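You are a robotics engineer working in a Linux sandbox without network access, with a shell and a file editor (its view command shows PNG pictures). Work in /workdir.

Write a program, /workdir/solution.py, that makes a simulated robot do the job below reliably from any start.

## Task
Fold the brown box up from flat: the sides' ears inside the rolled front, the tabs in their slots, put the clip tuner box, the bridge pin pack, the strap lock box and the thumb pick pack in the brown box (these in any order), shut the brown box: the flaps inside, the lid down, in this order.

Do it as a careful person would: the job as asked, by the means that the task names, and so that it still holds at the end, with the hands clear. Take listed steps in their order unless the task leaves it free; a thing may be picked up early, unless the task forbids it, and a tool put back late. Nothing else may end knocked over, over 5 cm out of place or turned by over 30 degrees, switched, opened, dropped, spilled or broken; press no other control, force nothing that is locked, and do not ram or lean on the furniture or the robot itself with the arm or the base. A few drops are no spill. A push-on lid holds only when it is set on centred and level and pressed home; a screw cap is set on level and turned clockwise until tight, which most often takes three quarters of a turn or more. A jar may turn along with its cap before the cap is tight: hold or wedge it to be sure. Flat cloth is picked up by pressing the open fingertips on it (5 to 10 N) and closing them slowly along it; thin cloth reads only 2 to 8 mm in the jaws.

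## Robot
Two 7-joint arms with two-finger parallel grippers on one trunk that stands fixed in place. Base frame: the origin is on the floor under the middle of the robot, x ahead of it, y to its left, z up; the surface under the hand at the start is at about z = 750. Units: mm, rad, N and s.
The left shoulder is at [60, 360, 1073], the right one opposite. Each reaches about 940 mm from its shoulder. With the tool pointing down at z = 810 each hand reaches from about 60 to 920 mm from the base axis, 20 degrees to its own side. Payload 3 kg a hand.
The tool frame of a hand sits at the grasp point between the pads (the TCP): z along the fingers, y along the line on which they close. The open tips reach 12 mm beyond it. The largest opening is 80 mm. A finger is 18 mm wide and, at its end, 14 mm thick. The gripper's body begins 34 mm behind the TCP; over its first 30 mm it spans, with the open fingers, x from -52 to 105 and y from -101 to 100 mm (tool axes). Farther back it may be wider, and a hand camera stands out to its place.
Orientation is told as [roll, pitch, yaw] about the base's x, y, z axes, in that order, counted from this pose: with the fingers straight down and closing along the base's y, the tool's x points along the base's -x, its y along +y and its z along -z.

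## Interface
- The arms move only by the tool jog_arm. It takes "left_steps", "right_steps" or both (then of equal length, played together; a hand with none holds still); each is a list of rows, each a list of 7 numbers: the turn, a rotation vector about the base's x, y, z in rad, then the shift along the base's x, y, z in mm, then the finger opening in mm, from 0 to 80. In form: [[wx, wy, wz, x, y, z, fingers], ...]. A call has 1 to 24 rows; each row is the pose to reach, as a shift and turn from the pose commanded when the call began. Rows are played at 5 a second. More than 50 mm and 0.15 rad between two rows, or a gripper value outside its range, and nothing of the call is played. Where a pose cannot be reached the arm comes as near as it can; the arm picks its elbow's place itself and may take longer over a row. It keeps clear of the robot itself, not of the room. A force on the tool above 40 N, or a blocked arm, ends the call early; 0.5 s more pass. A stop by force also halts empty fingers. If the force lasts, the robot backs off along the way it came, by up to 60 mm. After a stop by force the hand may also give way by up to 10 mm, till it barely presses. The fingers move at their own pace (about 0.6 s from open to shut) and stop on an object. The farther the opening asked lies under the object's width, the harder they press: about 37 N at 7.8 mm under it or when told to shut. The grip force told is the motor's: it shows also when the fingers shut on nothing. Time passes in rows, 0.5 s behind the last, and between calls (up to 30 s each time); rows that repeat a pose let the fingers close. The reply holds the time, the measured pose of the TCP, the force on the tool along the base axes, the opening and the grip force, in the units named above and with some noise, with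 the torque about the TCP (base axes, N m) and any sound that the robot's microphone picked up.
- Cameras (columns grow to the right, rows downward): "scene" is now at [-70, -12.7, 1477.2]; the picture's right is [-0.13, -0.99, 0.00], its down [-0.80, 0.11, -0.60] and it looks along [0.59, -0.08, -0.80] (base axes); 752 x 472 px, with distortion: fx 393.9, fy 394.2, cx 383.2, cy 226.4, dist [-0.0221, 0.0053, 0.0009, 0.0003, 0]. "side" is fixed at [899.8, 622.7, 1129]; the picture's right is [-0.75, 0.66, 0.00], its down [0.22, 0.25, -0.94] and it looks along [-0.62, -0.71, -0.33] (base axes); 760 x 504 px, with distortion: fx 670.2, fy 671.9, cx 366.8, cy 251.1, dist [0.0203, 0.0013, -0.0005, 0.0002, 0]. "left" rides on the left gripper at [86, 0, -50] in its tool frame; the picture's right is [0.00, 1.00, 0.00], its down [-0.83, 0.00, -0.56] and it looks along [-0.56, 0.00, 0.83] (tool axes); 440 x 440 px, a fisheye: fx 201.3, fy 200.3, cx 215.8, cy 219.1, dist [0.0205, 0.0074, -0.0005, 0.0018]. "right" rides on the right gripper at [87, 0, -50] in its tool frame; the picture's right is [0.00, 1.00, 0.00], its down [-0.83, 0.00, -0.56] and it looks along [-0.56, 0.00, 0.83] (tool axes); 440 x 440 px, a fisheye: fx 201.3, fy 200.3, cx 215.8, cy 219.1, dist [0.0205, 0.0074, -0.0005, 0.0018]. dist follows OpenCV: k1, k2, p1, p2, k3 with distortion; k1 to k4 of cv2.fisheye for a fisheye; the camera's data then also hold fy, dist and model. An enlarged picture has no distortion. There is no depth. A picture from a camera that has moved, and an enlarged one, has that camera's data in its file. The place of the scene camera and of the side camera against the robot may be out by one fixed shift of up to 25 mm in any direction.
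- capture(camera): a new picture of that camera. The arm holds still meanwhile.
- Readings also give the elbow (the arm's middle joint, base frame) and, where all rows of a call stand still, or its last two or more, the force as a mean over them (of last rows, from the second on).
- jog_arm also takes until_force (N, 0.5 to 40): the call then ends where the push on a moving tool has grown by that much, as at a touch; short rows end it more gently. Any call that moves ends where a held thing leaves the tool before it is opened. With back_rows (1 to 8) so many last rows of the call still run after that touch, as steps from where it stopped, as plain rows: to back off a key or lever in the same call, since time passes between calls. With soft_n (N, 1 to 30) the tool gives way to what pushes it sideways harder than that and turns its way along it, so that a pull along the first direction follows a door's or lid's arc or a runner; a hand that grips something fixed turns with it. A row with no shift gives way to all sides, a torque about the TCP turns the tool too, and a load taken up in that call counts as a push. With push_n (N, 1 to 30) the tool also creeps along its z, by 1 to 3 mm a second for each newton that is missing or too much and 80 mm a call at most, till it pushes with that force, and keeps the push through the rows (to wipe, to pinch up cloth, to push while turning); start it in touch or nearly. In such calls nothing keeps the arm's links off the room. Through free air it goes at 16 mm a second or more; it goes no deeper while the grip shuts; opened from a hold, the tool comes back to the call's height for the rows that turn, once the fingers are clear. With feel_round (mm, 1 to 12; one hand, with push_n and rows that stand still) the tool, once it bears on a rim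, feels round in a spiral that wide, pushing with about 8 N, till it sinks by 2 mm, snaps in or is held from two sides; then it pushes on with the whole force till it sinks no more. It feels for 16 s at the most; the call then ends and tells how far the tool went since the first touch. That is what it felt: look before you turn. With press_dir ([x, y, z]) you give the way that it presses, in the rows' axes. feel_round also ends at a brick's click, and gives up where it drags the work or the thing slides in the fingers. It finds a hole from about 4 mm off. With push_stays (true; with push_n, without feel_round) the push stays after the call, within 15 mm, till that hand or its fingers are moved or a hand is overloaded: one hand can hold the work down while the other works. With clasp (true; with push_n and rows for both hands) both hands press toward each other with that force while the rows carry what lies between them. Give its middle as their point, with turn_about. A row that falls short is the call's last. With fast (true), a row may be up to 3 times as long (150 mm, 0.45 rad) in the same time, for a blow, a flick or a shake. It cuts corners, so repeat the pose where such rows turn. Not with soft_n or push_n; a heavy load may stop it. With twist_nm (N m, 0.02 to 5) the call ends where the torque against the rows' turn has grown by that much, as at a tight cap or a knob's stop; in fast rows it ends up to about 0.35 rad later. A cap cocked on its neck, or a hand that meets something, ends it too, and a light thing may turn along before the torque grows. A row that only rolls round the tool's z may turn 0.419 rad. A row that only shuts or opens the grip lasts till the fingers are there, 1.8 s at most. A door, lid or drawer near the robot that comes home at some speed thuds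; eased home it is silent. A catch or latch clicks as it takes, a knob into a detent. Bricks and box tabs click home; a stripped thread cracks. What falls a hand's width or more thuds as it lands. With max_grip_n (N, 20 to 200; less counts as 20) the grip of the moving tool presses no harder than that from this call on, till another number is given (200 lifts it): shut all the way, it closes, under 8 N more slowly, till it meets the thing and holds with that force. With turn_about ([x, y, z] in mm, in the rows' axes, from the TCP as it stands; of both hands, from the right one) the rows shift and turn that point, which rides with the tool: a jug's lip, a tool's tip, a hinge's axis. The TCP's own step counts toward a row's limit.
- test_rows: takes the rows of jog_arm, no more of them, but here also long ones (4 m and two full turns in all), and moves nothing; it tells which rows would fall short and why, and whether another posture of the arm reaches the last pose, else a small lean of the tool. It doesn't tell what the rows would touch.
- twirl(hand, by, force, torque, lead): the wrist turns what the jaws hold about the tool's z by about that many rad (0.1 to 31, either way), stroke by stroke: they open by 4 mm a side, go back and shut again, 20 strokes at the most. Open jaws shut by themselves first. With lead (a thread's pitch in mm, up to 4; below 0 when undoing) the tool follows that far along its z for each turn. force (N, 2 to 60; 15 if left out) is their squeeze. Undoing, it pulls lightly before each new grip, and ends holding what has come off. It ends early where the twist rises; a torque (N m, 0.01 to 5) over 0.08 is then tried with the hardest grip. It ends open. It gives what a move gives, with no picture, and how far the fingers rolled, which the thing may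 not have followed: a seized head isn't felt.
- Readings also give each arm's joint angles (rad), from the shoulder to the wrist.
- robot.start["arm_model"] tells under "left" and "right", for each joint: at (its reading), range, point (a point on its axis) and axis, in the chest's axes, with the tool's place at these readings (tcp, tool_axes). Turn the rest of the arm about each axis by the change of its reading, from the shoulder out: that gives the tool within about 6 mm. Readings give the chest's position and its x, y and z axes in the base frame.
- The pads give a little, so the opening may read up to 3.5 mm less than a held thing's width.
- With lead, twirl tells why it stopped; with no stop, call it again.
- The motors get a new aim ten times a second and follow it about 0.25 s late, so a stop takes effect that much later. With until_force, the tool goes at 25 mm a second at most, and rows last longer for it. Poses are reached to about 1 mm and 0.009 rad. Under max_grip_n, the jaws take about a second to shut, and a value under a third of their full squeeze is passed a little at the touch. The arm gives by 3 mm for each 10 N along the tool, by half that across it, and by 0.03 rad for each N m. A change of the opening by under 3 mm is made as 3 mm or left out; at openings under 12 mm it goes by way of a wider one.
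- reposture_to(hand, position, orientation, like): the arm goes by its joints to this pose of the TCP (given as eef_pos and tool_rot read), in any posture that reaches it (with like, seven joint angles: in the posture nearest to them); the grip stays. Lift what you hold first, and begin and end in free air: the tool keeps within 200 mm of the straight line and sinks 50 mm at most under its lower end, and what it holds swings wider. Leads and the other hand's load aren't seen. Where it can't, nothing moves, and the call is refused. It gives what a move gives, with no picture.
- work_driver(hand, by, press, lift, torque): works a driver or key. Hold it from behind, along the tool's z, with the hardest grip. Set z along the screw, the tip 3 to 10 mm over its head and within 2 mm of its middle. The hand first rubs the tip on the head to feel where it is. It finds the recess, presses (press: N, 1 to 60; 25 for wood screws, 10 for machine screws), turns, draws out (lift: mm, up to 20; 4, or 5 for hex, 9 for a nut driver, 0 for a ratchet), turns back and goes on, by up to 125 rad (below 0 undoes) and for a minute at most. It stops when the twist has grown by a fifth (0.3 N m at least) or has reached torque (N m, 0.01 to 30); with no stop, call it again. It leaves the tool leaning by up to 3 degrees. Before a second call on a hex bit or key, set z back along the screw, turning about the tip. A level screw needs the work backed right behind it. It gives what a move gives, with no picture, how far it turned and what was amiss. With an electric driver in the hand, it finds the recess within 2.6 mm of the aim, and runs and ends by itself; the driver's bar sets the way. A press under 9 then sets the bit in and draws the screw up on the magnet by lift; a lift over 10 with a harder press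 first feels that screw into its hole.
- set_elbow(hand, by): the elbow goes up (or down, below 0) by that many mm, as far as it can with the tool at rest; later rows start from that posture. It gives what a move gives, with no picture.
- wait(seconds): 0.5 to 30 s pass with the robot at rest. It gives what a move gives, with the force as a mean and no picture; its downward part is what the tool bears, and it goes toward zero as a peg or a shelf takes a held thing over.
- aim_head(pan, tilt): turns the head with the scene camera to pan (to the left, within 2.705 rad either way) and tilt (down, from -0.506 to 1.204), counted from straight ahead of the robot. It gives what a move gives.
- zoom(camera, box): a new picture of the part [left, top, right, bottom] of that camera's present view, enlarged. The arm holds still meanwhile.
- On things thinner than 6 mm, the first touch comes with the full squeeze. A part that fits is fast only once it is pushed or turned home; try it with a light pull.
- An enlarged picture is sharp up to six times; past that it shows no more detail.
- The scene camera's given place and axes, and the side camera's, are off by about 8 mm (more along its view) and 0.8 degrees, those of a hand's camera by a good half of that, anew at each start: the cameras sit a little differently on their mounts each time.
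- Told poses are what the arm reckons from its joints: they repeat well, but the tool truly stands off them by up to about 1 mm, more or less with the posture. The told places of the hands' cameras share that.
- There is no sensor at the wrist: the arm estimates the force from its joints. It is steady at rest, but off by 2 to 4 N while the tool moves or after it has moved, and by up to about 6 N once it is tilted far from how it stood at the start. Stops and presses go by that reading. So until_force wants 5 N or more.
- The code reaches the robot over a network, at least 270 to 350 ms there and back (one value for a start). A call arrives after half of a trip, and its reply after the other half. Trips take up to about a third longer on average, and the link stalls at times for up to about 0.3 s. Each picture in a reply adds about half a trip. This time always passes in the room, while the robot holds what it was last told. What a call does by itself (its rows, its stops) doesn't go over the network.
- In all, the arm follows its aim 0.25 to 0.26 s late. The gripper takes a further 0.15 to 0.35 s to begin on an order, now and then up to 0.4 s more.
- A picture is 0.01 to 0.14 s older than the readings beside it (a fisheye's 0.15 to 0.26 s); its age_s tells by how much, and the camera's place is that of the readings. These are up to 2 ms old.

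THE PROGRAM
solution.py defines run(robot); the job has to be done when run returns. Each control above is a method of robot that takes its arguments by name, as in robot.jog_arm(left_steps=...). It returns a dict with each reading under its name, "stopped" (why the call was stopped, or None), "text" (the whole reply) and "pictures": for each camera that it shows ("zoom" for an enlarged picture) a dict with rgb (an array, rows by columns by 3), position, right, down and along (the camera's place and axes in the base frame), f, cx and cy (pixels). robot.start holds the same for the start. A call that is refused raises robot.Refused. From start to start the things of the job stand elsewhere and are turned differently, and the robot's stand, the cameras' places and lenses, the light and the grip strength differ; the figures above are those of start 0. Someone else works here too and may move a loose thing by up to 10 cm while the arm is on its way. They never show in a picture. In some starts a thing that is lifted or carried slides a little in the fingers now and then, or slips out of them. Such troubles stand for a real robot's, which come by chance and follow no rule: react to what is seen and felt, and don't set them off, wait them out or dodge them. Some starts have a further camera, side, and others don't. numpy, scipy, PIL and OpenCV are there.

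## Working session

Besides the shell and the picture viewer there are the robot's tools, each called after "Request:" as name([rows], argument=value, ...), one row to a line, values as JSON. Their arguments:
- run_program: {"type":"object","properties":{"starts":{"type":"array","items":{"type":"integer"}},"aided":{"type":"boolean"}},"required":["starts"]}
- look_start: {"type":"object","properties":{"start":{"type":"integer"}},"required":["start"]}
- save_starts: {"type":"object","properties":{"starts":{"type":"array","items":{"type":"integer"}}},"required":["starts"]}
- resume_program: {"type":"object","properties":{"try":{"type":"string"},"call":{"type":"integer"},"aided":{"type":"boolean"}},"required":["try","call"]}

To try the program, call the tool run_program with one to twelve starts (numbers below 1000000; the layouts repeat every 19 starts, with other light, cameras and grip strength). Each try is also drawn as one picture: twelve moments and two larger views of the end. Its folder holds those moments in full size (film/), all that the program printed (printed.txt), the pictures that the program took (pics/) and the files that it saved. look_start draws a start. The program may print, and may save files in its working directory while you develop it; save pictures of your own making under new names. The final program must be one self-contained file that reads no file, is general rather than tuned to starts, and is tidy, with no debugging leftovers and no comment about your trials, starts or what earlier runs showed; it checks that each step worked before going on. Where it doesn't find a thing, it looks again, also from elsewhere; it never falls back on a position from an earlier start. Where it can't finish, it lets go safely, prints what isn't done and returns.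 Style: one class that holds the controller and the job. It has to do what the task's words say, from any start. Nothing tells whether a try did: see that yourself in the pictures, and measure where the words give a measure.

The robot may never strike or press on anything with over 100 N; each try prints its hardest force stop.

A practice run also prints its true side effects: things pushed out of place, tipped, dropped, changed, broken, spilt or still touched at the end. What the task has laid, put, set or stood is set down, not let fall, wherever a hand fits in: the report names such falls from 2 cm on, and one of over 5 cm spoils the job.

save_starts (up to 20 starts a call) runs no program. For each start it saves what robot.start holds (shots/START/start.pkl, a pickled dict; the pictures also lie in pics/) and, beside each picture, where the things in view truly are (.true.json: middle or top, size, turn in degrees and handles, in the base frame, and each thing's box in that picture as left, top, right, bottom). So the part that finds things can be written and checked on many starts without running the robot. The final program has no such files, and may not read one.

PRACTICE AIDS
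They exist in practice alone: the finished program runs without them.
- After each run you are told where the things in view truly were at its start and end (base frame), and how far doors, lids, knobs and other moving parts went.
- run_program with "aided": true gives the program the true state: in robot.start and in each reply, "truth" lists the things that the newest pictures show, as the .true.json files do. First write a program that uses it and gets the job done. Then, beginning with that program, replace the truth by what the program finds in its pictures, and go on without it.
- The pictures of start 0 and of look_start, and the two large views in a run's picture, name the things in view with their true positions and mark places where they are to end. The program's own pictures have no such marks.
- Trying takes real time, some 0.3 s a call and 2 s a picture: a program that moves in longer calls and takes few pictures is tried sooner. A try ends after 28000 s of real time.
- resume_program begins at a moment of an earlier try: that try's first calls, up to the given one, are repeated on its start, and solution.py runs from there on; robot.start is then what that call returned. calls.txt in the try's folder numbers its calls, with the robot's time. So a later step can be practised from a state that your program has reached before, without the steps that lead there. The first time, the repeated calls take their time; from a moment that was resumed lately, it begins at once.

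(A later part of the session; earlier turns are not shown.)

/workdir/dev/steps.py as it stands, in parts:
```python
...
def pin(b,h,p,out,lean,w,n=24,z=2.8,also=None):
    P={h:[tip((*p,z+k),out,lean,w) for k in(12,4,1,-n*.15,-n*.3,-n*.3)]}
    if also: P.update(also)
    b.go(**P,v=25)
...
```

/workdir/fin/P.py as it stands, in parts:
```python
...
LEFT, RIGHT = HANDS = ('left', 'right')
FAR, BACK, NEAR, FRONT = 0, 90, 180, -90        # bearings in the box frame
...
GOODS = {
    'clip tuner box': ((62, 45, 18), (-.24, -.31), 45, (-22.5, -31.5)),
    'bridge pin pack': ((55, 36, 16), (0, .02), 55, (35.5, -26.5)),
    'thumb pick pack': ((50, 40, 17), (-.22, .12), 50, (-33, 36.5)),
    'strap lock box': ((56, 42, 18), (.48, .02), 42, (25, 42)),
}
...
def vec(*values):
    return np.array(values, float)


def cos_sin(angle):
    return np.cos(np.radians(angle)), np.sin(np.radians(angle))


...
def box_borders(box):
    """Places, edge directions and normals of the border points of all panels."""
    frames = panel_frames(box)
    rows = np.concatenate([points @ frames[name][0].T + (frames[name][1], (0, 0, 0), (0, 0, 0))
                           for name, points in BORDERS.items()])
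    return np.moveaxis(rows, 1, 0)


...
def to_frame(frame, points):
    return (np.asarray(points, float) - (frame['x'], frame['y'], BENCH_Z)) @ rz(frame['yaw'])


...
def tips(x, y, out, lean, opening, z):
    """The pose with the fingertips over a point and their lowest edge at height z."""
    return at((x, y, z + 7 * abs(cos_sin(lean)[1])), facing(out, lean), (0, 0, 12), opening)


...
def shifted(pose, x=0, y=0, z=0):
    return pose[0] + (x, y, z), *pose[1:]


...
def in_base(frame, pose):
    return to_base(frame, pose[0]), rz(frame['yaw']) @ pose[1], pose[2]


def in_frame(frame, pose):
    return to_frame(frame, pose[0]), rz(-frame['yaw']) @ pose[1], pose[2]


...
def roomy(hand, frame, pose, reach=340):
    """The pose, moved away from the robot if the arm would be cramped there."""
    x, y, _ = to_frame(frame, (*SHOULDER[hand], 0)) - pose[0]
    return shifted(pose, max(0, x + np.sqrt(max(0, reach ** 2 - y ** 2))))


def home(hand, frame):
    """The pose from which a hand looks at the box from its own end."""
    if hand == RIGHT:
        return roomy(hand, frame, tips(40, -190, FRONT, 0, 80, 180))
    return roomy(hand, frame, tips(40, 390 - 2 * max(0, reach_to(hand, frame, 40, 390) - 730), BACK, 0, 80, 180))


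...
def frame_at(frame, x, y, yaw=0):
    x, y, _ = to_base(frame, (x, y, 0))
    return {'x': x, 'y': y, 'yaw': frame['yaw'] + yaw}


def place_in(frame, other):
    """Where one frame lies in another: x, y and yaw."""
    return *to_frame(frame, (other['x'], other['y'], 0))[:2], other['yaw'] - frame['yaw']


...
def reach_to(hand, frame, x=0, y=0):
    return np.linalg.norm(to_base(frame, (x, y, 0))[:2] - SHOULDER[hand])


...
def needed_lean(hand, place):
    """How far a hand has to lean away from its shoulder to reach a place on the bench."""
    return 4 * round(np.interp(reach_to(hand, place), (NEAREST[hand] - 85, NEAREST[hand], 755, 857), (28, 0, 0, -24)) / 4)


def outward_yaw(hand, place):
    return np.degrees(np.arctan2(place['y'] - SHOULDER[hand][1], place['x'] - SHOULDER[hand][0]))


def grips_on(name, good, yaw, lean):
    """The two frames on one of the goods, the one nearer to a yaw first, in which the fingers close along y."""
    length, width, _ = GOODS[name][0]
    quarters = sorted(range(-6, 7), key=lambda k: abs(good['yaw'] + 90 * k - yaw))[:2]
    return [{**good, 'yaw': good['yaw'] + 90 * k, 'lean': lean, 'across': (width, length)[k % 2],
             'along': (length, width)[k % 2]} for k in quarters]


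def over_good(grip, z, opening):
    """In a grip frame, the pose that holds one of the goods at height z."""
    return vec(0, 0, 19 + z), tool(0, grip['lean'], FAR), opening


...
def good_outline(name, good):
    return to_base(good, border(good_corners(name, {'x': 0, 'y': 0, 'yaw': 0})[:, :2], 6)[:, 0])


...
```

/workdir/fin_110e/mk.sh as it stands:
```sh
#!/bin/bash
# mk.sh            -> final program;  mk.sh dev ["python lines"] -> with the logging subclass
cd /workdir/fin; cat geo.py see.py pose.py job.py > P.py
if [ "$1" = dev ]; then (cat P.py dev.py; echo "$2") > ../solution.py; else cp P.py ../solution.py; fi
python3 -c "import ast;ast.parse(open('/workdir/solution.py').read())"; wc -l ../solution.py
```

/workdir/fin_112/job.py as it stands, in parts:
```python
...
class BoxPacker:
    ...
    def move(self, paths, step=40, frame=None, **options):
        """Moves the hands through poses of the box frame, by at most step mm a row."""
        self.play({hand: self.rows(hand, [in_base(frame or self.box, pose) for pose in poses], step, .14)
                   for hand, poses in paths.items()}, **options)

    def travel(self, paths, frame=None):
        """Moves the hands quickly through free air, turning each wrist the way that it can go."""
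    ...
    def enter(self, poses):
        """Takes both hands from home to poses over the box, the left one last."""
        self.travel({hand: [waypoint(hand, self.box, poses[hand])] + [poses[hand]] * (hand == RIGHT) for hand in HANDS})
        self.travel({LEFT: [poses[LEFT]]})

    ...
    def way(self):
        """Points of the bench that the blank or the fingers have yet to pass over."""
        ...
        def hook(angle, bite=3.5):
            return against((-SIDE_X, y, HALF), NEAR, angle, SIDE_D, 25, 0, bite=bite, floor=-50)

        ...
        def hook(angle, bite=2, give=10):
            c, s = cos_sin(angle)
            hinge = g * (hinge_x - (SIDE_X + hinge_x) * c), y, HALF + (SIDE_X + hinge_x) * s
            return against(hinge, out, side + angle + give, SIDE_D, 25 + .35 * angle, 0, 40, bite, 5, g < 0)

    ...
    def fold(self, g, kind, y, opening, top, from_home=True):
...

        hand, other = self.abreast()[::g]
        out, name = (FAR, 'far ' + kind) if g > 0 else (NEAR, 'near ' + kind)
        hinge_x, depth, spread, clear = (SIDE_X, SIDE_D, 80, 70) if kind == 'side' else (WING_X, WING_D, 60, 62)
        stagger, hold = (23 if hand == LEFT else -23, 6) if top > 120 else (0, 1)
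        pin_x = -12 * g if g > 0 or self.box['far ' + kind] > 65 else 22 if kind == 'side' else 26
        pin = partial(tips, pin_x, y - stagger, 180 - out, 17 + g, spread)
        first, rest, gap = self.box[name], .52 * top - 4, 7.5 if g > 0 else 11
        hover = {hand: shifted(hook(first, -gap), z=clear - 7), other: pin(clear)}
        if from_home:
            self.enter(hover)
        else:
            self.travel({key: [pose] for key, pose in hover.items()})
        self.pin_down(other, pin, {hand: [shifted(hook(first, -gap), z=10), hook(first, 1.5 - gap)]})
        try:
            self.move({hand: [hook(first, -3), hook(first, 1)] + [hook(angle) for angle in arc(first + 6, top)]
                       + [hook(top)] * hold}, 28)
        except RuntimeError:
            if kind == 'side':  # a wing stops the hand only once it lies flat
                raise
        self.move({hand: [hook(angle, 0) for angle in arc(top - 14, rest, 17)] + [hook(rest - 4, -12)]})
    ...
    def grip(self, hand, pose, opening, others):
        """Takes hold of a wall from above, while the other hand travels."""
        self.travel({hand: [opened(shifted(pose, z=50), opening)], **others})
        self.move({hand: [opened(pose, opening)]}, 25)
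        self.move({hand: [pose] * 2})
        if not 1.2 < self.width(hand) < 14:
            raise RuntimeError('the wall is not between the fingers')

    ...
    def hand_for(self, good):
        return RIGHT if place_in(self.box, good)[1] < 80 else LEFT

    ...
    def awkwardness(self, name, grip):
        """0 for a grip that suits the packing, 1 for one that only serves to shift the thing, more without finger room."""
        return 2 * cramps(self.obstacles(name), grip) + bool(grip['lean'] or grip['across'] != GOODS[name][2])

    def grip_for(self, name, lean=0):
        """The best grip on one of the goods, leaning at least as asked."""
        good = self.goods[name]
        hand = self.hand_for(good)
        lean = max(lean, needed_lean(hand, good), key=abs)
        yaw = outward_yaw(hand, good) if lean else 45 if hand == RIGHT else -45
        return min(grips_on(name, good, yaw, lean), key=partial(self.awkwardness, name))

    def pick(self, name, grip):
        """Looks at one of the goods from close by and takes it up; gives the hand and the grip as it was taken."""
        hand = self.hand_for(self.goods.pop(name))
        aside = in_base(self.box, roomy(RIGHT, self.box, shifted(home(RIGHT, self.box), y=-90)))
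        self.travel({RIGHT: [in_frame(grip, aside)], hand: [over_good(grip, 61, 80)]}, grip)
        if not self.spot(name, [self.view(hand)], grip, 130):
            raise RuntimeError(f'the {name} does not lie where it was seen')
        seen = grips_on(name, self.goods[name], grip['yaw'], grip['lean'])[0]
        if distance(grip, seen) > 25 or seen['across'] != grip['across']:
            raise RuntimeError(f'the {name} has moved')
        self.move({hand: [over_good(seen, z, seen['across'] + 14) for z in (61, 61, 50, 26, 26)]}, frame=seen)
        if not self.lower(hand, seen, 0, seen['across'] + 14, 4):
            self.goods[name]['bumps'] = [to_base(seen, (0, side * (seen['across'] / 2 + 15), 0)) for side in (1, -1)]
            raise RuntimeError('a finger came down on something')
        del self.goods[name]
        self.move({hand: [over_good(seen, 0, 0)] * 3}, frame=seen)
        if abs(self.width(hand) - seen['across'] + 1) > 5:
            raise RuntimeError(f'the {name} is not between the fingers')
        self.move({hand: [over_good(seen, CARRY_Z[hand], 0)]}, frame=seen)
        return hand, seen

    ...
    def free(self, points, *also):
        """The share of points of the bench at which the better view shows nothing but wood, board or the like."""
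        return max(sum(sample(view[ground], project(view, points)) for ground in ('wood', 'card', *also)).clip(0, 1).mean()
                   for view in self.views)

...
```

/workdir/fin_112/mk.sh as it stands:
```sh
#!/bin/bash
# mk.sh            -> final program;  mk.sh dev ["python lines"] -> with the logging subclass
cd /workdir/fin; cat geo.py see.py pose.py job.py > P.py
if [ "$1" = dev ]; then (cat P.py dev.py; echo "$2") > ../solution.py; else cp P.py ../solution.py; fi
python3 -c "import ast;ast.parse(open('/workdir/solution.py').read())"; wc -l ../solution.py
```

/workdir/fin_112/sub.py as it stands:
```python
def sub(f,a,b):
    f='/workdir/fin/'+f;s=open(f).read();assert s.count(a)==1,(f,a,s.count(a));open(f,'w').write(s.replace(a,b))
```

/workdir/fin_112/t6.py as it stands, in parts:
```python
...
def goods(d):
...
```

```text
truly, at the end (base frame, mm): brown box middle [579.0, -36.0, 751.0], turned 3.0 degrees; clip tuner box middle [561.0, -379.0, 759.0], turned -51.0 degrees; brown box inside top [579.0, -34.0, 753.0], turned 3.0 degrees; bridge pin pack middle [575.0, 362.0, 758.0], turned -77.0 degrees; strap lock box middle [705.0, -387.0, 759.0], turned 65.0 degrees; thumb pick pack middle [694.0, 354.0, 758.0], turned -164.0 degrees; brown box wall top middle [584.0, -124.0, 802.0], turned to 88.2 degrees (shut 90.0, open 0.0); brown box front wall middle [584.0, -127.0, 777.0], turned to 89.4 degrees (shut 90.0, open 0.0); brown box right front ear middle [624.0, -122.0, 777.0], turned to 89.6 degrees (shut 90.0, open 0.0); brown box inner wall middle [584.0, -120.0, 777.0], turned to 91.0 degrees (shut 90.0, open 0.0); brown box left front ear middle [544.0, -126.0, 777.0], turned to 89.6 degrees (shut 90.0, open 0.0); brown box lid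 flap middle [559.0, 299.0, 752.0], turned to 0.2 degrees (shut 90.0, open 0.0); brown box right lid wing middle [629.0, 200.0, 772.0], turned to 90.0 degrees (shut 90.0, open 0.0); brown box lid middle [565.0, 192.0, 752.0], turned to -2.1 degrees (shut 90.0, open 0.0); brown box right side middle [648.0, -32.0, 777.0], turned to 89.1 degrees (shut 90.0, open 0.0); brown box left lid wing middle [502.0, 192.0, 772.0], turned to 94.9 degrees (shut 90.0, open 0.0)
truly, parts that move: brown box left lid wing turns from 90 (shut) to 0 (open) degrees: 0 at the start, -0.1 to 172 on the way, 94.9 at the end; brown box inner wall turns from 90 (shut) to 0 (open) degrees: 0 at the start, 0 to 105.7 on the way, 91 at the end; brown box wall top turns from 90 (shut) to 0 (open) degrees: -0 at the start, -0 to 98.1 on the way, 88.2 at the end; brown box lid turns from 90 (shut) to 0 (open) degrees: 0 at the start, -4 to 8.2 on the way, -2.1 at the end; brown box lid flap turns from 90 (shut) to 0 (open) degrees: 0 at the start, 0 to 0.3 on the way, 0.2 at the end; brown box front wall turns from 90 (shut) to 0 (open) degrees: -0 at the start, -0.1 to 90.5 on the way, 89.4 at the end; brown box left back ear turns from 90 (shut) to 0 (open) degrees: 0 at the start, -73.1 to 8.6 on the way, -36.1 at the end; brown box right front ear turns from 90 (shut) to 0 (open) degrees: -0 at the start, -58.8 to 90 on the way, 89.6 at the end

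start 174: the program ran to its end; ended at 458 s after 202 calls; force stops 0; side effects: none; picture: runs/112_start174/film.png
truly, at the start (base frame, mm): brown box middle [463.0, -100.0, 751.0], turned 7.0 degrees; clip tuner box middle [407.0, -337.0, 759.0], turned 97.0 degrees; brown box inside top [463.0, -98.0, 753.0], turned 7.0 degrees; bridge pin pack middle [366.0, 343.0, 758.0], turned -100.0 degrees; strap lock box middle [547.0, -382.0, 759.0], turned -87.0 degrees; thumb pick pack middle [468.0, 337.0, 758.0], turned -64.0 degrees; brown box inner wall middle [483.0, -272.0, 751.0], turned to 0.0 degrees (shut 90.0, open 0.0); brown box wall top middle [480.0, -244.0, 751.0], turned to -0.0 degrees (shut 90.0, open 0.0); brown box front wall middle [476.0, -216.0, 751.0], turned to -0.0 degrees (shut 90.0, open 0.0); brown box right front ear middle [570.0, -206.0, 751.0], turned to -0.0 degrees (shut 90.0, open 0.0); brown box left front ear middle [383.0, -228.0, 751.0], turned to -0.0 degrees (shut 90.0, open 0.0); brown box right lid wing middle [520.0, 140.0, 751.0], turned to 0.0 degrees (shut 90.0, open 0.0); brown box right back ear middle [543.0, 26.0, 751.0], turned to 0.0 degrees (shut 90.0, open 0.0); brown box lid middle [437.0, 127.0, 751.0], turned to 0.0 degrees (shut 90.0, open 0.0); brown box back wall middle [450.0, 16.0, 751.0], turned to -0.0 degrees (shut 90.0, open 0.0); brown box right side middle [557.0, -89.0, 751.0], turned to -0.0 degrees (shut 90.0, open 0.0)
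truly, at the end (base frame, mm): brown box middle [472.0, -88.0, 751.0], turned 1.0 degrees; clip tuner box middle [407.0, -360.0, 759.0], turned -2.0 degrees; brown box inside top [472.0, -86.0, 753.0], turned 1.0 degrees; bridge pin pack middle [366.0, 343.0, 758.0], turned -100.0 degrees; strap lock box middle [547.0, -382.0, 759.0], turned -87.0 degrees; thumb pick pack middle [468.0, 337.0, 758.0], turned -64.0 degrees; brown box wall top middle [473.0, -177.0, 802.0], turned to 88.1 degrees (shut 90.0, open 0.0); brown box right front ear middle [513.0, -176.0, 777.0], turned to 89.6 degrees (shut 90.0, open 0.0); brown box front wall middle [473.0, -180.0, 777.0], turned to 89.4 degrees (shut 90.0, open 0.0); brown box inner wall middle [473.0, -173.0, 777.0], turned to 91.0 degrees (shut 90.0, open 0.0); brown box lid flap middle [468.0, 247.0, 754.0], turned to 0.3 degrees (shut 90.0, open 0.0); brown box left front ear middle [433.0, -177.0, 777.0], turned to 89.6 degrees (shut 90.0, open 0.0); brown box right lid wing middle [533.0, 144.0, 773.0], turned to 90.1 degrees (shut 90.0, open 0.0); cross screwdriver middle [645.0, 220.0, 765.0], turned -97.0 degrees; brown box lid middle [469.0, 140.0, 754.0], turned to -1.8 degrees (shut 90.0, open 0.0); brown box right side middle [541.0, -87.0, 777.0], turned to 89.1 degrees (shut 90.0, open 0.0)
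truly, parts that move: brown box inner wall turns from 90 (shut) to 0 (open) degrees: 0 at the start, 0 to 109.6 on the way, 91 at the end; brown box wall top turns from 90 (shut) to 0 (open) degrees: -0 at the start, -0 to 98.1 on the way, 88.1 at the end; brown box front wall turns from 90 (shut) to 0 (open) degrees: -0 at the start, -0.1 to 90.5 on the way, 89.4 at the end; brown box right front ear turns from 90 (shut) to 0 (open) degrees: -0 at the start, -59.8 to 90 on the way, 89.6 at the end; brown box left front ear turns from 90 (shut) to 0 (open) degrees: -0 at the start, -71.7 to 155.6 on the way, 89.6 at the end; brown box right lid wing turns from 90 (shut) to 0 (open) degrees: 0 at the start, -0.1 to 171.5 on the way, 90.1 at the end; brown box right back ear turns from 90 (shut) to 0 (open) degrees: 0 at the start, -57.1 to 4 on the way, -26.5 at the end; brown box lid turns from 90 (shut) to 0 (open) degrees: 0 at the start, -2.3 to 9.2 on the way, -1.8 at the end

start 172: the program ran to its end; ended at 393 s after 184 calls; force stops 0; side effects: none; picture: runs/112_start172/film.png
truly, at the start (base frame, mm): brown box middle [479.0, -80.0, 751.0], turned -3.0 degrees; clip tuner box middle [502.0, -350.0, 759.0], turned -58.0 degrees; brown box inside top [479.0, -78.0, 753.0], turned -3.0 degrees; bridge pin pack middle [468.0, 353.0, 758.0], turned -96.0 degrees; strap lock box middle [630.0, -351.0, 759.0], turned -79.0 degrees; thumb pick pack middle [622.0, 331.0, 758.0], turned -98.0 degrees; brown box right front ear middle [567.0, -202.0, 751.0], turned to -0.0 degrees (shut 90.0, open 0.0); brown box inner wall middle [470.0, -253.0, 751.0], turned to 0.0 degrees (shut 90.0, open 0.0); brown box wall top middle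 [472.0, -225.0, 751.0], turned to -0.0 degrees (shut 90.0, open 0.0); brown box front wall middle [473.0, -197.0, 751.0], turned to -0.0 degrees (shut 90.0, open 0.0); brown box right side middle [573.0, -85.0, 751.0], turned to -0.0 degrees (shut 90.0, open 0.0); brown box lid flap middle [496.0, 255.0, 751.0], turned to 0.0 degrees (shut 90.0, open 0.0); brown box left front ear middle [379.0, -193.0, 751.0], turned to -0.0 degrees (shut 90.0, open 0.0); brown box right lid wing middle [575.0, 147.0, 751.0], turned to 0.0 degrees (shut 90.0, open 0.0); brown box lid middle [490.0, 148.0, 751.0], turned to 0.0 degrees (shut 90.0, open 0.0); cross screwdriver middle [695.0, 220.0, 765.0], turned -97.0 degrees
truly, at the end (base frame, mm): brown box middle [475.0, -68.0, 751.0], turned 1.0 degrees; clip tuner box middle [502.0, -350.0, 759.0], turned -58.0 degrees; brown box inside top [475.0, -67.0, 753.0], turned 1.0 degrees; bridge pin pack middle [468.0, 353.0, 758.0], turned -96.0 degrees; strap lock box middle [630.0, -351.0, 759.0], turned -79.0 degrees; thumb pick pack middle [622.0, 331.0, 758.0], turned -98.0 degrees; brown box wall top middle [476.0, -157.0, 802.0], turned to 88.9 degrees (shut 90.0, open 0.0); brown box right front ear middle [516.0, -156.0, 777.0], turned to 89.6 degrees (shut 90.0, open 0.0); brown box front wall middle [476.0, -160.0, 777.0], turned to 89.4 degrees (shut 90.0, open 0.0); brown box inner wall middle [476.0, -153.0, 777.0], turned to 90.3 degrees (shut 90.0, open 0.0); brown box lid flap middle [469.0, 267.0, 753.0], turned to 0.2 degrees (shut 90.0, open 0.0); brown box left front ear middle [436.0, -157.0, 777.0], turned to 89.6 degrees (shut 90.0, open 0.0); brown box right lid wing middle [536.0, 164.0, 773.0], turned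 to 89.9 degrees (shut 90.0, open 0.0); brown box lid middle [471.0, 160.0, 753.0], turned to -1.9 degrees (shut 90.0, open 0.0); brown box right side middle [544.0, -67.0, 777.0], turned to 89.1 degrees (shut 90.0, open 0.0); brown box left lid wing middle [408.0, 162.0, 773.0], turned to 94.9 degrees (shut 90.0, open 0.0)
truly, parts that move: brown box right front ear turns from 90 (shut) to 0 (open) degrees: -0 at the start, -59.2 to 90.1 on the way, 89.6 at the end; brown box inner wall turns from 90 (shut) to 0 (open) degrees: 0 at the start, 0 to 109.5 on the way, 90.3 at the end; brown box wall top turns from 90 (shut) to 0 (open) degrees: -0 at the start, -0 to 98 on the way, 88.9 at the end; brown box front wall turns from 90 (shut) to 0 (open) degrees: -0 at the start, -0.1 to 90.5 on the way, 89.4 at the end; brown box right side turns from 90 (shut) to 0 (open) degrees: -0 at the start, -0 to 155.2 on the way, 89.1 at the end; brown box lid flap turns from 90 (shut) to 0 (open) degrees: 0 at the start, 0 to 0.3 on the way, 0.2 at the end; brown box left front ear turns from 90 (shut) to 0 (open) degrees: -0 at the start, -72.4 to 155.1 on the way, 89.6 at the end; brown box right lid wing turns from 90 (shut) to 0 (open) degrees: 0 at the start, -0.1 to 169.4 on the way, 89.9 at the end

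start 141: the program ran to its end; ended at 483 s after 221 calls; force stops 2, the hardest at 42 N; side effects: none; picture: runs/112_start141/film.png
truly, at the start (base frame, mm): brown box middle [485.0, -165.0, 751.0], turned 6.0 degrees; clip tuner box middle [469.0, -442.0, 759.0], turned -82.0 degrees; brown box inside top [485.0, -164.0, 753.0], turned 6.0 degrees; bridge pin pack middle [438.0, 317.0, 758.0], turned 7.0 degrees; strap lock box middle [546.0, -430.0, 759.0], turned -75.0 degrees; thumb pick pack middle [619.0, 248.0, 758.0], turned -78.0 degrees; brown box right lid wing middle [543.0, 74.0, 751.0], turned to 0.0 degrees (shut 90.0, open 0.0); brown box lid flap middle [448.0, 168.0, 751.0], turned to 0.0 degrees (shut 90.0, open 0.0); brown box lid middle [460.0, 62.0, 751.0], turned to 0.0 degrees (shut 90.0, open 0.0); cross screwdriver middle [695.0, 170.0, 765.0], turned -97.0 degrees; brown box right back ear middle [566.0, -39.0, 751.0], turned to 0.0 degrees (shut 90.0, open 0.0); brown box left lid wing middle [376.0, 56.0, 751.0], turned to 0.0 degrees (shut 90.0, open 0.0); brown box right front ear middle [591.0, -272.0, 751.0], turned to -0.0 degrees (shut 90.0, open 0.0); brown box inner wall middle [504.0, -337.0, 751.0], turned to 0.0 degrees (shut 90.0, open 0.0); brown box back wall middle [472.0, -49.0, 751.0], turned to -0.0 degrees (shut 90.0, open 0.0); brown box wall top middle [501.0, -310.0, 751.0], turned to -0.0 degrees (shut 90.0, open 0.0)
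truly, at the end (base frame, mm): brown box middle [474.0, -92.0, 751.0], turned 2.0 degrees; clip tuner box middle [469.0, -442.0, 759.0], turned -82.0 degrees; brown box inside top [474.0, -91.0, 753.0], turned 2.0 degrees; bridge pin pack middle [438.0, 317.0, 758.0], turned 7.0 degrees; strap lock box middle [546.0, -430.0, 759.0], turned -75.0 degrees; thumb pick pack middle [619.0, 248.0, 758.0], turned -78.0 degrees; brown box wall top middle [478.0, -181.0, 802.0], turned to 89.5 degrees (shut 90.0, open 0.0); brown box right front ear middle [518.0, -179.0, 777.0], turned to 89.6 degrees (shut 90.0, open 0.0); brown box front wall middle [478.0, -184.0, 777.0], turned to 89.4 degrees (shut 90.0, open 0.0); brown box inner wall middle [478.0, -177.0, 777.0], turned to 89.7 degrees (shut 90.0, open 0.0); brown box lid flap middle [460.0, 242.0, 753.0], turned to 0.3 degrees (shut 90.0, open 0.0); brown box left front ear middle [438.0, -182.0, 777.0], turned to 89.6 degrees (shut 90.0, open 0.0); brown box right lid wing middle [529.0, 142.0, 773.0], turned to 89.7 degrees (shut 90.0, open 0.0); brown box lid middle [465.0, 136.0, 753.0], turned to -1.9 degrees (shut 90.0, open 0.0); brown box right side middle [544.0, -89.0, 777.0], turned to 89.2 degrees (shut 90.0, open 0.0); brown box left lid wing middle [402.0, 136.0, 773.0], turned to 95.4 degrees (shut 90.0, open 0.0)
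truly, parts that move: brown box right lid wing turns from 90 (shut) to 0 (open) degrees: 0 at the start, -0.1 to 169.9 on the way, 89.7 at the end; brown box lid flap turns from 90 (shut) to 0 (open) degrees: 0 at the start, 0 to 0.3 on the way, 0.3 at the end; brown box lid turns from 90 (shut) to 0 (open) degrees: 0 at the start, -1.9 to 8.7 on the way, -1.9 at the end; brown box right back ear turns from 90 (shut) to 0 (open) degrees: 0 at the start, -57.4 to 3.3 on the way, -27 at the end; brown box left lid wing turns from 90 (shut) to 0 (open) degrees: 0 at the start, -0.2 to 172 on the way, 95.4 at the end; brown box right front ear turns from 90 (shut) to 0 (open) degrees: -0 at the start, -60.7 to 90 on the way, 89.6 at the end; brown box inner wall turns from 90 (shut) to 0 (open) degrees: 0 at the start, 0 to 105.8 on the way, 89.7 at the end; brown box back wall turns from 90 (shut) to 0 (open) degrees: -0 at the start, -0 to 19.2 on the way, 1.9 at the end
Trouble while trying to bring the blank to the bench's edge: stopped in row 7 (right hand): the force on the tool passed its limit at 40 N (the readings are from after the stop); the commanded pose is now the measured one
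Trouble while trying to fold the near side: stopped in row 15 (right hand): the force on the tool passed its limit at 42 N (the readings are from after the stop); the commanded pose is now the measured one

start 175: the program ran to its end; ended at 498 s after 233 calls; force stops 1, the hardest at 41 N; side effects: none; picture: runs/112_start175/film.png
truly, at the start (base frame, mm): brown box middle [405.0, -122.0, 751.0], turned -8.0 degrees; clip tuner box middle [350.0, -391.0, 759.0], turned -67.0 degrees; brown box inside top [405.0, -120.0, 753.0], turned -8.0 degrees; bridge pin pack middle [314.0, 287.0, 758.0], turned -81.0 degrees; strap lock box middle [472.0, -397.0, 759.0], turned -11.0 degrees; thumb pick pack middle [420.0, 306.0, 758.0], turned -63.0 degrees; brown box right lid wing middle [519.0, 96.0, 751.0], turned to 0.0 degrees (shut 90.0, open 0.0); cross screwdriver middle [595.0, 170.0, 765.0], turned -97.0 degrees; brown box inner wall middle [382.0, -294.0, 751.0], turned to 0.0 degrees (shut 90.0, open 0.0); brown box lid middle [435.0, 104.0, 751.0], turned to 0.0 degrees (shut 90.0, open 0.0); brown box lid flap middle [449.0, 210.0, 751.0], turned to 0.0 degrees (shut 90.0, open 0.0); brown box right front ear middle [482.0, -251.0, 751.0], turned to -0.0 degrees (shut 90.0, open 0.0); brown box wall top middle [386.0, -266.0, 751.0], turned to -0.0 degrees (shut 90.0, open 0.0); brown box front wall middle [389.0, -238.0, 751.0], turned to -0.0 degrees (shut 90.0, open 0.0); brown box left lid wing middle [352.0, 119.0, 751.0], turned to 0.0 degrees (shut 90.0, open 0.0); largest hex key middle [676.0, 181.0, 765.0], turned to -0.0 degrees (shut 0.0, open 180.0)
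truly, at the end (base frame, mm): brown box middle [449.0, -69.0, 751.0], turned 2.0 degrees; clip tuner box middle [350.0, -391.0, 759.0], turned -67.0 degrees; brown box inside top [448.0, -67.0, 753.0], turned 2.0 degrees; bridge pin pack middle [421.0, 420.0, 758.0], turned -81.0 degrees; strap lock box middle [472.0, -397.0, 759.0], turned -11.0 degrees; thumb pick pack middle [428.0, 329.0, 758.0], turned -90.0 degrees; brown box wall top middle [452.0, -158.0, 802.0], turned to 89.2 degrees (shut 90.0, open 0.0); brown box right front ear middle [492.0, -156.0, 777.0], turned to 89.6 degrees (shut 90.0, open 0.0); brown box front wall middle [452.0, -161.0, 777.0], turned to 89.4 degrees (shut 90.0, open 0.0); brown box inner wall middle [452.0, -154.0, 777.0], turned to 90.0 degrees (shut 90.0, open 0.0); brown box lid flap middle [435.0, 266.0, 753.0], turned to 0.3 degrees (shut 90.0, open 0.0); brown box left front ear middle [412.0, -159.0, 777.0], turned to 89.6 degrees (shut 90.0, open 0.0); rusty stripped screw middle [609.0, 319.0, 753.0], turned 39.0 degrees; brown box right lid wing middle [503.0, 165.0, 773.0], turned to 89.9 degrees (shut 90.0, open 0.0); guitar pick middle [618.0, 386.0, 752.0], turned -60.0 degrees; rusty stripped screw middle [648.0, 303.0, 753.0], turned -49.0 degrees
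truly, parts that move: brown box right lid wing turns from 90 (shut) to 0 (open) degrees: 0 at the start, -0.1 to 171.5 on the way, 89.9 at the end; brown box inner wall turns from 90 (shut) to 0 (open) degrees: 0 at the start, 0 to 109.1 on the way, 90 at the end; brown box lid turns from 90 (shut) to 0 (open) degrees: 0 at the start, -3.2 to 9.3 on the way, -0.5 at the end; brown box lid flap turns from 90 (shut) to 0 (open) degrees: 0 at the start, 0 to 0.3 on the way, 0.3 at the end; brown box right front ear turns from 90 (shut) to 0 (open) degrees: -0 at the start, -58.9 to 90 on the way, 89.6 at the end; brown box wall top turns from 90 (shut) to 0 (open) degrees: -0 at the start, -0 to 97.9 on the way, 89.2 at the end; brown box front wall turns from 90 (shut) to 0 (open) degrees: -0 at the start, -0.1 to 90.5 on the way, 89.4 at the end; brown box left lid wing turns from 90 (shut) to 0 (open) degrees: 0 at the start, -0.1 to 172 on the way, 95.1 at the end
Trouble while trying to fold the near side: stopped in row 15 (right hand): the force on the tool passed its limit at 41 N (the readings are from after the stop); the commanded pose is now the measured one
```

```bash
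cd /workdir/fin; for d in /workdir/runs/112_*; do echo "$(basename $d | sed 's/start//'): $(sed -n '/MARK.*near wing and far wing/,/MARK.*far side 83/p' $d/log.txt | grep -E 'look|!|shot' | sed -E 's/at\([^)]*\)//; s/err\([^)]*\)//; s/  */ /g; s/ shot [0-9]+ fold//; s/[lr][+-][0-9.]+\/[0-9-]+N//g; s/(fr|to|in|ba|li|fl|nw|fw|nbe|fbe)=[0-9\/-]+ //g; s/the force.*//' | cut -c1-70 | tr '\n' '|' | cut -c1-420)"; done; python3 show.py 112 206 -p NONE | cut -c1-190 | head -32
```

```text
112_141:  ! 298.2 fold:1239 stopped in row 15 (right hand): | shot 4 trouble fs=47 ffe=0 ns=144 nfe=-23 [ 8. -1. 1.] 1.0| look 308.6 moved(8,-1,1.2) ns=80 nfe=0/-12 q0.89 F19,7 | fs=47 ffe=0 ns=159 nfe=-71 [ 2. -1. 1.] 0.0| look 334.9 moved(2,-1,0.2) ns=88 q0.92 F19,17 | fs=156 ffe=-61 ns=89 nfe=-36 [1. 0. 1.] 0.0| look 362.2 moved(-0,-0,0.1) fs=83/84 q0.90 F12,21 |
112_172:  fs=47 ffe=0 ns=159 nfe=-72 [ 4. -2. 1.] 1.0| look 242.6 moved(4,-1,0.9) ns=82 q0.88 F21,15 | fs=155 ffe=-59 ns=86 nfe=-36 [-1. -0. 1.] 0.0| look 267.3 moved(-0,-1,-0.1) fs=82/82 q0.87 F12,22 |
112_174:  fs=48 ffe=0 ns=160 nfe=-72 [ 2. -3. 1.] 1.0| look 309.8 moved(2,-1,0.5) ns=86 q0.89 F22,16 | fs=155 ffe=-60 ns=86 nfe=-36 [-1. -2. 1.] 0.0| look 335.8 moved(-0,-0,-0.0) fs=82/83 q0.84 F13,22 |
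112_175:  ! 329.9 fold:1239 stopped in row 15 (right hand): | shot 3 trouble fs=47 ffe=0 ns=146 nfe=-29 [ 6. -1. 1.] 1.0| look 338.2 moved(11,-0,2.0) ns=78 nfe=0/-15 q0.86 F18,5 | fs=47 ffe=0 ns=160 nfe=-71 [ 1. -2. 1.] 1.0| look 361.4 moved(2,-1,0.2) ns=88 q0.92 F21,19 | fs=155 ffe=-59 ns=88 nfe=-36 [-1. -1. 1.] 1.0| look 386.4 moved(-0,-0,0.2) fs=83 q0.83 F11,25 |
112_178:  fs=48 ffe=0 ns=159 nfe=-72 [ 4. -2. 1.] 0.0| look 339.4 moved(3,-1,0.4) ns=85 q0.90 F21,13 | fs=156 ffe=-61 ns=86 nfe=-36 [0. 0. 1.] 0.0| look 364.1 moved(-0,-0,0.2) fs=83 q0.86 F13,20 |
112_179:  fs=48 ffe=0 ns=159 nfe=-72 [ 2. -2. 1.] 0.0| look 287.9 moved(2,-1,0.3) ns=84 q0.91 F20,14 | fs=155 ffe=-60 ns=86 nfe=-36 [ 0. -2. 1.] 0.0| look 313.4 moved(-0,0,0.0) fs=83/83 q0.87 F11,22 |
112_199:  fs=48 ffe=0 ns=159 nfe=-72 [6. 1. 1.] 1.0| look 248.4 moved(5,-0,1.3) ns=84 q0.91 F16,16 | fs=155 ffe=-59 ns=86 nfe=-36 [-0. 1. 1.] 0.0| look 272.5 moved(-1,-1,0.1) fs=83/82 q0.82 F11,20 |
112_200:  fs=48 ffe=0 ns=160 nfe=-71 [ 2. -2. 1.] 0.0| look 355.6 moved(2,-1,0.4) ns=86 q0.81 F22,15 | fs=156 ffe=-62 ns=86 nfe=-36 [-1. -1. 1.] 0.0| look 379.9 moved(-0,-0,0.1) fs=82 q0.75 F12,20 |
112_206: 
112_226:  ! 341.7 fold:1239 stopped in row 15 (right hand): | shot 3 trouble fs=46 ffe=0 ns=147 nfe=-33 [ 3. -2. 1.] 0.0| look 351.6 moved(5,-0,0.6) ns=78 nfe=0/-17 q0.68 F25,8 | fs=46 ffe=0 ns=160 nfe=-71 [-1. -2. 1.] 0.0| look 381.6 moved(1,-1,-0.0) ns=88 q0.69 F25,18 q2=-1.72 | fs=155 ffe=-59 ns=89 nfe=-36 [-1. -0. 1.] 0.0| look 411.2 moved(0,-0,0.0) fs=83/83 q0.73 F12,19 |
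== 112_start206
 17.9 at(140,-4,9.5) err(0.3,-0.7,-0.1) q0.98 F4,2 
  edge 268.9 -44.6 work(483,-36) 4
MARK #11 survey
  park bpp from(56,393,56) to(-19,430,35) lean-8
  spot bpp True 130 0.82 at(55,395,149) err(-0.0,0.4,4.0) 
  TROUBLE a finger came down on something
     l[ 55 395  28] w69.1 F[-2  0  0] q[-0.4  1.4  1.   1.1 -1.3  1.1  1. ] r[  40 -280  192] w79.9 F[ 1 -1  0] q[-1.  -0.8  1.3  2.6  1.   1.1 -1.4]
  shot 1 trouble fr=-0 to=-0 in=0 li=0 fl=0 fw=0 ffe=-0 nw=0 [-0.  1.  1.] 0.0
 55.7 at(140,-4,9.5) moved(-0,-0,-0.0) err(0.3,-0.8,-0.2) q0.97 F4,2 
  spot bpp True 300 0.64 at(115,373,146) err(-1.6,1.0,0.0) 
  park tpp from(143,309,98) to(161,116,8) lean-16
  ! 68.6 pick:1415 left hand out of reach, approached as far as the arm can: row 10 (row 10: the arm is stretched; short by 19.0 mm and 0.349 rad)
     l[134 296  92] w79.9 F[-1  0 -1] q[ 0.2  1.5  0.7  0.3 -1.   1.4  1.2] r[  40 -279  192] w79.9 F[ 0 -1  1] q[-1.  -0.8  1.3  2.6  1.   1.1 -1.4]
  TROUBLE out of reach of the left hand
     l[134 296  92] w79.9 F[-1  0 -1] q[ 0.2  1.5  0.7  0.3 -1.   1.4  1.2] r[  40 -279  192] w79.9 F[ 0 -1  1] q[-1.  -0.8  1.3  2.6  1.   1.1 -1.4]
  shot 2 trouble li=0 fl=0 fw=0 fbe=0 [-0.  1.  1.] 0.0
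 77.5 at(140,-4,9.5) moved(0,0,0.1) err(0.3,-0.8,-0.1) q0.97 F3,2 
  park tpp from(142,310,100) to(-31,422,35) lean-16
  ! 90.4 pick:1415 left hand out of reach, approached as far as the arm can: row 10 (row 10: the arm is stretched; short by 19.0 mm and 0.349 rad)
     l[133 298  91] w79.9 F[-3 -1 -2] q[ 0.2  1.4  0.6  0.4 -0.9  1.4  1.2] r[  40 -280  192] w79.9 F[0 0 0] q[-1.  -0.9  1.3  2.6  1.   1.1 -1.4]
  TROUBLE out of reach of the left hand
     l[133 298  91] w79.9 F[-3 -1 -2] q[ 0.2  1.4  0.6  0.4 -0.9  1.4  1.2] r[  40 -280  192] w79.9 F[0 0 0] q[-1.  -0.9  1.3  2.6  1.   1.1 -1.4]
  shot 3 trouble li=0 fl=0 fw=0 fbe=0 [-0.  1.  1.] 0.0
 99.5 at(140,-4,9.5) moved(-0,-0,-0.0) err(0.3,-1.0,-0.1) q0.97 F4,2 
  park tpp from(142,310,100) to(-31,422,35) lean-16
  ! 111.5 pick:1415 left hand out of reach, approached as far as the arm can: row 9 (row 9: the arm is stretched; short by 5.0 mm and 0.07 rad)
     l[133 296  93] w79.9 F[-1 -1  0] q[ 0.2  1.4  0.6  0.5 -0.8  1.4  1.2] r[  40 -280  192] w79.9 F[-1  0  0] q[-1.  -0.9  1.3  2.6  1.   1.1 -1.4]
  TROUBLE out of reach of the left hand
     l[133 296  93] w79.9 F[-1 -1  0] q[ 0.2  1.4  0.6  0.5 -0.8  1.4  1.2] r[  40 -280  192] w79.9 F[-1  0  0] q[-1.  -0.9  1.3  2.6  1.   1.1 -1.4]
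  shot 4 trouble li=0 fl=0 fw=0 fbe=0 [-0.  1.  1.] 0.0
 121.6 at(140,-4,9.5) moved(0,0,-0.0) err(0.3,-0.7,-0.2) q0.98 F4,2 
```

```bash
cd /workdir/fin; cat > e13.py <<'E'
from sub import sub
sub('job.py', """        return min(grips_on(name, good, yaw, lean), key=partial(self.awkwardness, name))
""", """        grips = [grip for grip in grips_on(name, good, yaw, lean) if abs(grip['yaw'] - yaw) < 55 or reach_to(hand, good) < 780]
        return min(grips, key=partial(self.awkwardness, name))

    def hover(self, hand, frame, pose):
        \"\"\"Takes a hand from home to a pose of a frame, with the right one out of its way.\"\"\"
        aside = in_base(self.box, roomy(RIGHT, self.box, shifted(home(RIGHT, self.box), y=-90)))
        self.travel({RIGHT: [in_frame(frame, aside)], hand: [pose]}, frame)

    def drag(self, name):
        \"\"\"Draws one of the goods toward more room with the fingertips on its top.\"\"\"
        def room(place):
            return (np.hypot(*to_frame(place, obstacles)[:, :2].T).min() + 200 * self.free(good_outline(name, place))
                    - max(0, reach_to(hand, place) - 800))

        def fingers(place, up):
            return tips(*place_in(frame, place)[:2], NEAR, -needed_lean(hand, good), 0, GOODS[name][0][2] + up)

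        good, obstacles = self.goods[name], np.vstack([self.obstacles(name), box_borders(self.box)[0]])
        hand = self.hand_for(good)
        frame = {**good, 'yaw': outward_yaw(hand, good)}
        goal = max((frame_at(good, *45 * vec(*cos_sin(bearing))) for bearing in range(0, 360, 15)), key=room)
        self.hover(hand, frame, fingers(good, 50))
        self.goods[name] = goal
        self.move({hand: [fingers(good, 8), fingers(good, -3), fingers(goal, -3), fingers(goal, 30)]}, 7, frame)
""")
sub('job.py', """        hand = self.hand_for(self.goods.pop(name))
        aside = in_base(self.box, roomy(RIGHT, self.box, shifted(home(RIGHT, self.box), y=-90)))
        self.travel({RIGHT: [in_frame(grip, aside)], hand: [over_good(grip, 61, 80)]}, grip)
""", """        if 'bumps' in self.goods[name] and self.awkwardness(name, grip) > 1:
            self.drag(name)
            raise RuntimeError(f'the fingers had no room round the {name}')
        hand = self.hand_for(self.goods.pop(name))
        self.hover(hand, grip, over_good(grip, 61, 80))
""")
sub('job.py', "        hover = {hand: shifted(hook(first, -gap), z=clear - 7), other: pin(clear)}", "        above = {hand: shifted(hook(first, -gap), z=clear - 7), other: pin(clear)}")
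sub('job.py', "            self.enter(hover)", "            self.enter(above)")
sub('job.py', "for key, pose in hover.items()", "for key, pose in above.items()")
E
python3 e13.py; ./mk.sh dev "Dev.STOP='bring'; Dev.SHOTS=('drag',)"
```

```text
1794 ../solution.py
```

Request:
run_program(starts=[206,225], aided=true)

```text
start 206: the program ran to its end; ended at 179 s after 76 calls; force stops 0; side effects: none; picture: runs/113_start206/film.png
truly, at the start (base frame, mm): brown box middle [571.0, -3.0, 751.0], turned -35.0 degrees; clip tuner box middle [318.0, -154.0, 759.0], turned -103.0 degrees; brown box inside top [572.0, -2.0, 753.0], turned -35.0 degrees; bridge pin pack middle [843.0, 287.0, 758.0], turned 110.0 degrees; strap lock box middle [451.0, -298.0, 759.0], turned -110.0 degrees; thumb pick pack middle [867.0, 167.0, 758.0], turned -116.0 degrees; brown box left lid wing middle [636.0, 234.0, 751.0], turned to 0.0 degrees (shut 90.0, open 0.0); brown box lid middle [703.0, 183.0, 751.0], turned to 0.0 degrees (shut 90.0, open 0.0); brown box left back ear middle [561.0, 146.0, 751.0], turned to 0.0 degrees (shut 90.0, open 0.0); brown box back wall middle [638.0, 92.0, 751.0], turned to -0.0 degrees (shut 90.0, open 0.0); brown box lid flap middle [764.0, 270.0, 751.0], turned to 0.0 degrees (shut 90.0, open 0.0); brown box right lid wing middle [773.0, 137.0, 751.0], turned to 0.0 degrees (shut 90.0, open 0.0); brown box right back ear middle [715.0, 37.0, 751.0], turned to 0.0 degrees (shut 90.0, open 0.0); brown box left side middle [494.0, 51.0, 751.0], turned to -0.0 degrees (shut 90.0, open 0.0); brown box right front ear middle [580.0, -154.0, 751.0], turned to -0.0 degrees (shut 90.0, open 0.0); brown box inner wall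 middle [471.0, -145.0, 751.0], turned to 0.0 degrees (shut 90.0, open 0.0)
truly, at the end (base frame, mm): brown box middle [479.0, -30.0, 752.0], turned -45.0 degrees; clip tuner box middle [522.0, -250.0, 759.0], turned -135.0 degrees; brown box inside top [480.0, -29.0, 753.0], turned -45.0 degrees; bridge pin pack middle [802.0, 358.0, 758.0], turned 89.0 degrees; strap lock box middle [451.0, -298.0, 759.0], turned -110.0 degrees; thumb pick pack middle [770.0, 12.0, 758.0], turned -117.0 degrees; brown box inner wall middle [357.0, -154.0, 752.0], turned to 0.1 degrees (shut 90.0, open 0.0); brown box wall top middle [377.0, -134.0, 751.0], turned to -0.0 degrees (shut 90.0, open 0.0); brown box lid flap middle [714.0, 208.0, 752.0], turned to -0.1 degrees (shut 90.0, open 0.0); brown box front wall middle [397.0, -114.0, 752.0], turned to -0.0 degrees (shut 90.0, open 0.0); brown box right front ear middle [463.0, -180.0, 752.0], turned to 0.0 degrees (shut 90.0, open 0.0); brown box left front ear middle [330.0, -48.0, 752.0], turned to -0.0 degrees (shut 90.0, open 0.0); brown box right lid wing middle [702.0, 75.0, 752.0], turned to 0.0 degrees (shut 90.0, open 0.0); brown box lid middle [639.0, 132.0, 752.0], turned to 0.0 degrees (shut 90.0, open 0.0); cross screwdriver middle [930.0, 88.0, 765.0], turned -142.0 degrees; brown box left lid wing middle [582.0, 193.0, 752.0], turned to 0.0 degrees (shut 90.0, open 0.0)
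truly, parts that move: brown box left lid wing turns from 90 (shut) to 0 (open) degrees: 0 at the start, 0 to 0 on the way, 0 at the end; brown box lid turns from 90 (shut) to 0 (open) degrees: 0 at the start, 0 to 0 on the way, 0 at the end; brown box left back ear turns from 90 (shut) to 0 (open) degrees: 0 at the start, 0 to 0 on the way, 0 at the end; brown box back wall turns from 90 (shut) to 0 (open) degrees: -0 at the start, -0 to -0 on the way, 0 at the end; brown box lid flap turns from 90 (shut) to 0 (open) degrees: 0 at the start, -0.1 to 0 on the way, -0.1 at the end; brown box right lid wing turns from 90 (shut) to 0 (open) degrees: 0 at the start, 0 to 0 on the way, 0 at the end; brown box right back ear turns from 90 (shut) to 0 (open) degrees: 0 at the start, 0 to 0 on the way, 0 at the end; brown box left side turns from 90 (shut) to 0 (open) degrees: -0 at the start, -0 to -0 on the way, -0 at the end

start 225: the program ran to its end; ended at 142 s after 61 calls; force stops 0; side effects: none; picture: runs/113_start225/film.png
truly, at the start (base frame, mm): brown box middle [571.0, -3.0, 751.0], turned -35.0 degrees; clip tuner box middle [318.0, -154.0, 759.0], turned -103.0 degrees; brown box inside top [572.0, -2.0, 753.0], turned -35.0 degrees; bridge pin pack middle [843.0, 287.0, 758.0], turned 110.0 degrees; strap lock box middle [451.0, -298.0, 759.0], turned -110.0 degrees; thumb pick pack middle [867.0, 168.0, 758.0], turned -116.0 degrees; brown box left back ear middle [561.0, 146.0, 751.0], turned to 0.0 degrees (shut 90.0, open 0.0); brown box left lid wing middle [636.0, 234.0, 751.0], turned to 0.0 degrees (shut 90.0, open 0.0); brown box right front ear middle [580.0, -153.0, 751.0], turned to -0.0 degrees (shut 90.0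, open 0.0); brown box wall top middle [487.0, -122.0, 751.0], turned to -0.0 degrees (shut 90.0, open 0.0); brown box front wall middle [504.0, -99.0, 751.0], turned to -0.0 degrees (shut 90.0, open 0.0); brown box inner wall middle [471.0, -145.0, 751.0], turned to 0.0 degrees (shut 90.0, open 0.0); brown box back wall middle [638.0, 92.0, 751.0], turned to -0.0 degrees (shut 90.0, open 0.0); brown box lid middle [703.0, 183.0, 751.0], turned to 0.0 degrees (shut 90.0, open 0.0); marker pen middle [725.0, -102.0, 759.0], turned -144.0 degrees; brown box right side middle [648.0, -58.0, 751.0], turned to -0.0 degrees (shut 90.0, open 0.0)
truly, at the end (base frame, mm): brown box middle [480.0, -30.0, 752.0], turned -45.0 degrees; clip tuner box middle [514.0, -258.0, 759.0], turned -134.0 degrees; brown box inside top [482.0, -29.0, 753.0], turned -45.0 degrees; bridge pin pack middle [843.0, 287.0, 758.0], turned 110.0 degrees; strap lock box middle [451.0, -298.0, 759.0], turned -110.0 degrees; thumb pick pack middle [791.0, 367.0, 758.0], turned -89.0 degrees; brown box inner wall middle [359.0, -153.0, 752.0], turned to 0.0 degrees (shut 90.0, open 0.0); brown box lid flap middle [715.0, 209.0, 752.0], turned to -0.0 degrees (shut 90.0, open 0.0); brown box wall top middle [379.0, -133.0, 751.0], turned to 0.0 degrees (shut 90.0, open 0.0); brown box front wall middle [398.0, -113.0, 752.0], turned to -0.0 degrees (shut 90.0, open 0.0); brown box right front ear middle [465.0, -179.0, 752.0], turned to 0.0 degrees (shut 90.0, open 0.0); brown box left front ear middle [331.0, -48.0, 752.0], turned to 0.0 degrees (shut 90.0, open 0.0); brown box right lid wing middle [703.0, 76.0, 752.0], turned to 0.0 degrees (shut 90.0, open 0.0); brown box lid middle [640.0,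 133.0, 752.0], turned to 0.0 degrees (shut 90.0, open 0.0); cross screwdriver middle [930.0, 89.0, 765.0], turned -142.0 degrees; brown box left lid wing middle [583.0, 194.0, 752.0], turned to 0.0 degrees (shut 90.0, open 0.0)
truly, parts that move: brown box left back ear turns from 90 (shut) to 0 (open) degrees: 0 at the start, 0 to 0 on the way, 0 at the end; brown box left lid wing turns from 90 (shut) to 0 (open) degrees: 0 at the start, 0 to 0 on the way, 0 at the end; brown box right front ear turns from 90 (shut) to 0 (open) degrees: -0 at the start, -0 to -0 on the way, 0 at the end; brown box wall top turns from 90 (shut) to 0 (open) degrees: -0 at the start, -0 to -0 on the way, 0 at the end; brown box front wall turns from 90 (shut) to 0 (open) degrees: -0 at the start, -0 to -0 on the way, -0 at the end; brown box inner wall turns from 90 (shut) to 0 (open) degrees: 0 at the start, 0 to 0 on the way, 0 at the end; brown box back wall turns from 90 (shut) to 0 (open) degrees: -0 at the start, -0 to -0 on the way, 0 at the end; brown box lid turns from 90 (shut) to 0 (open) degrees: 0 at the start, 0 to 0 on the way, 0 at the end
```

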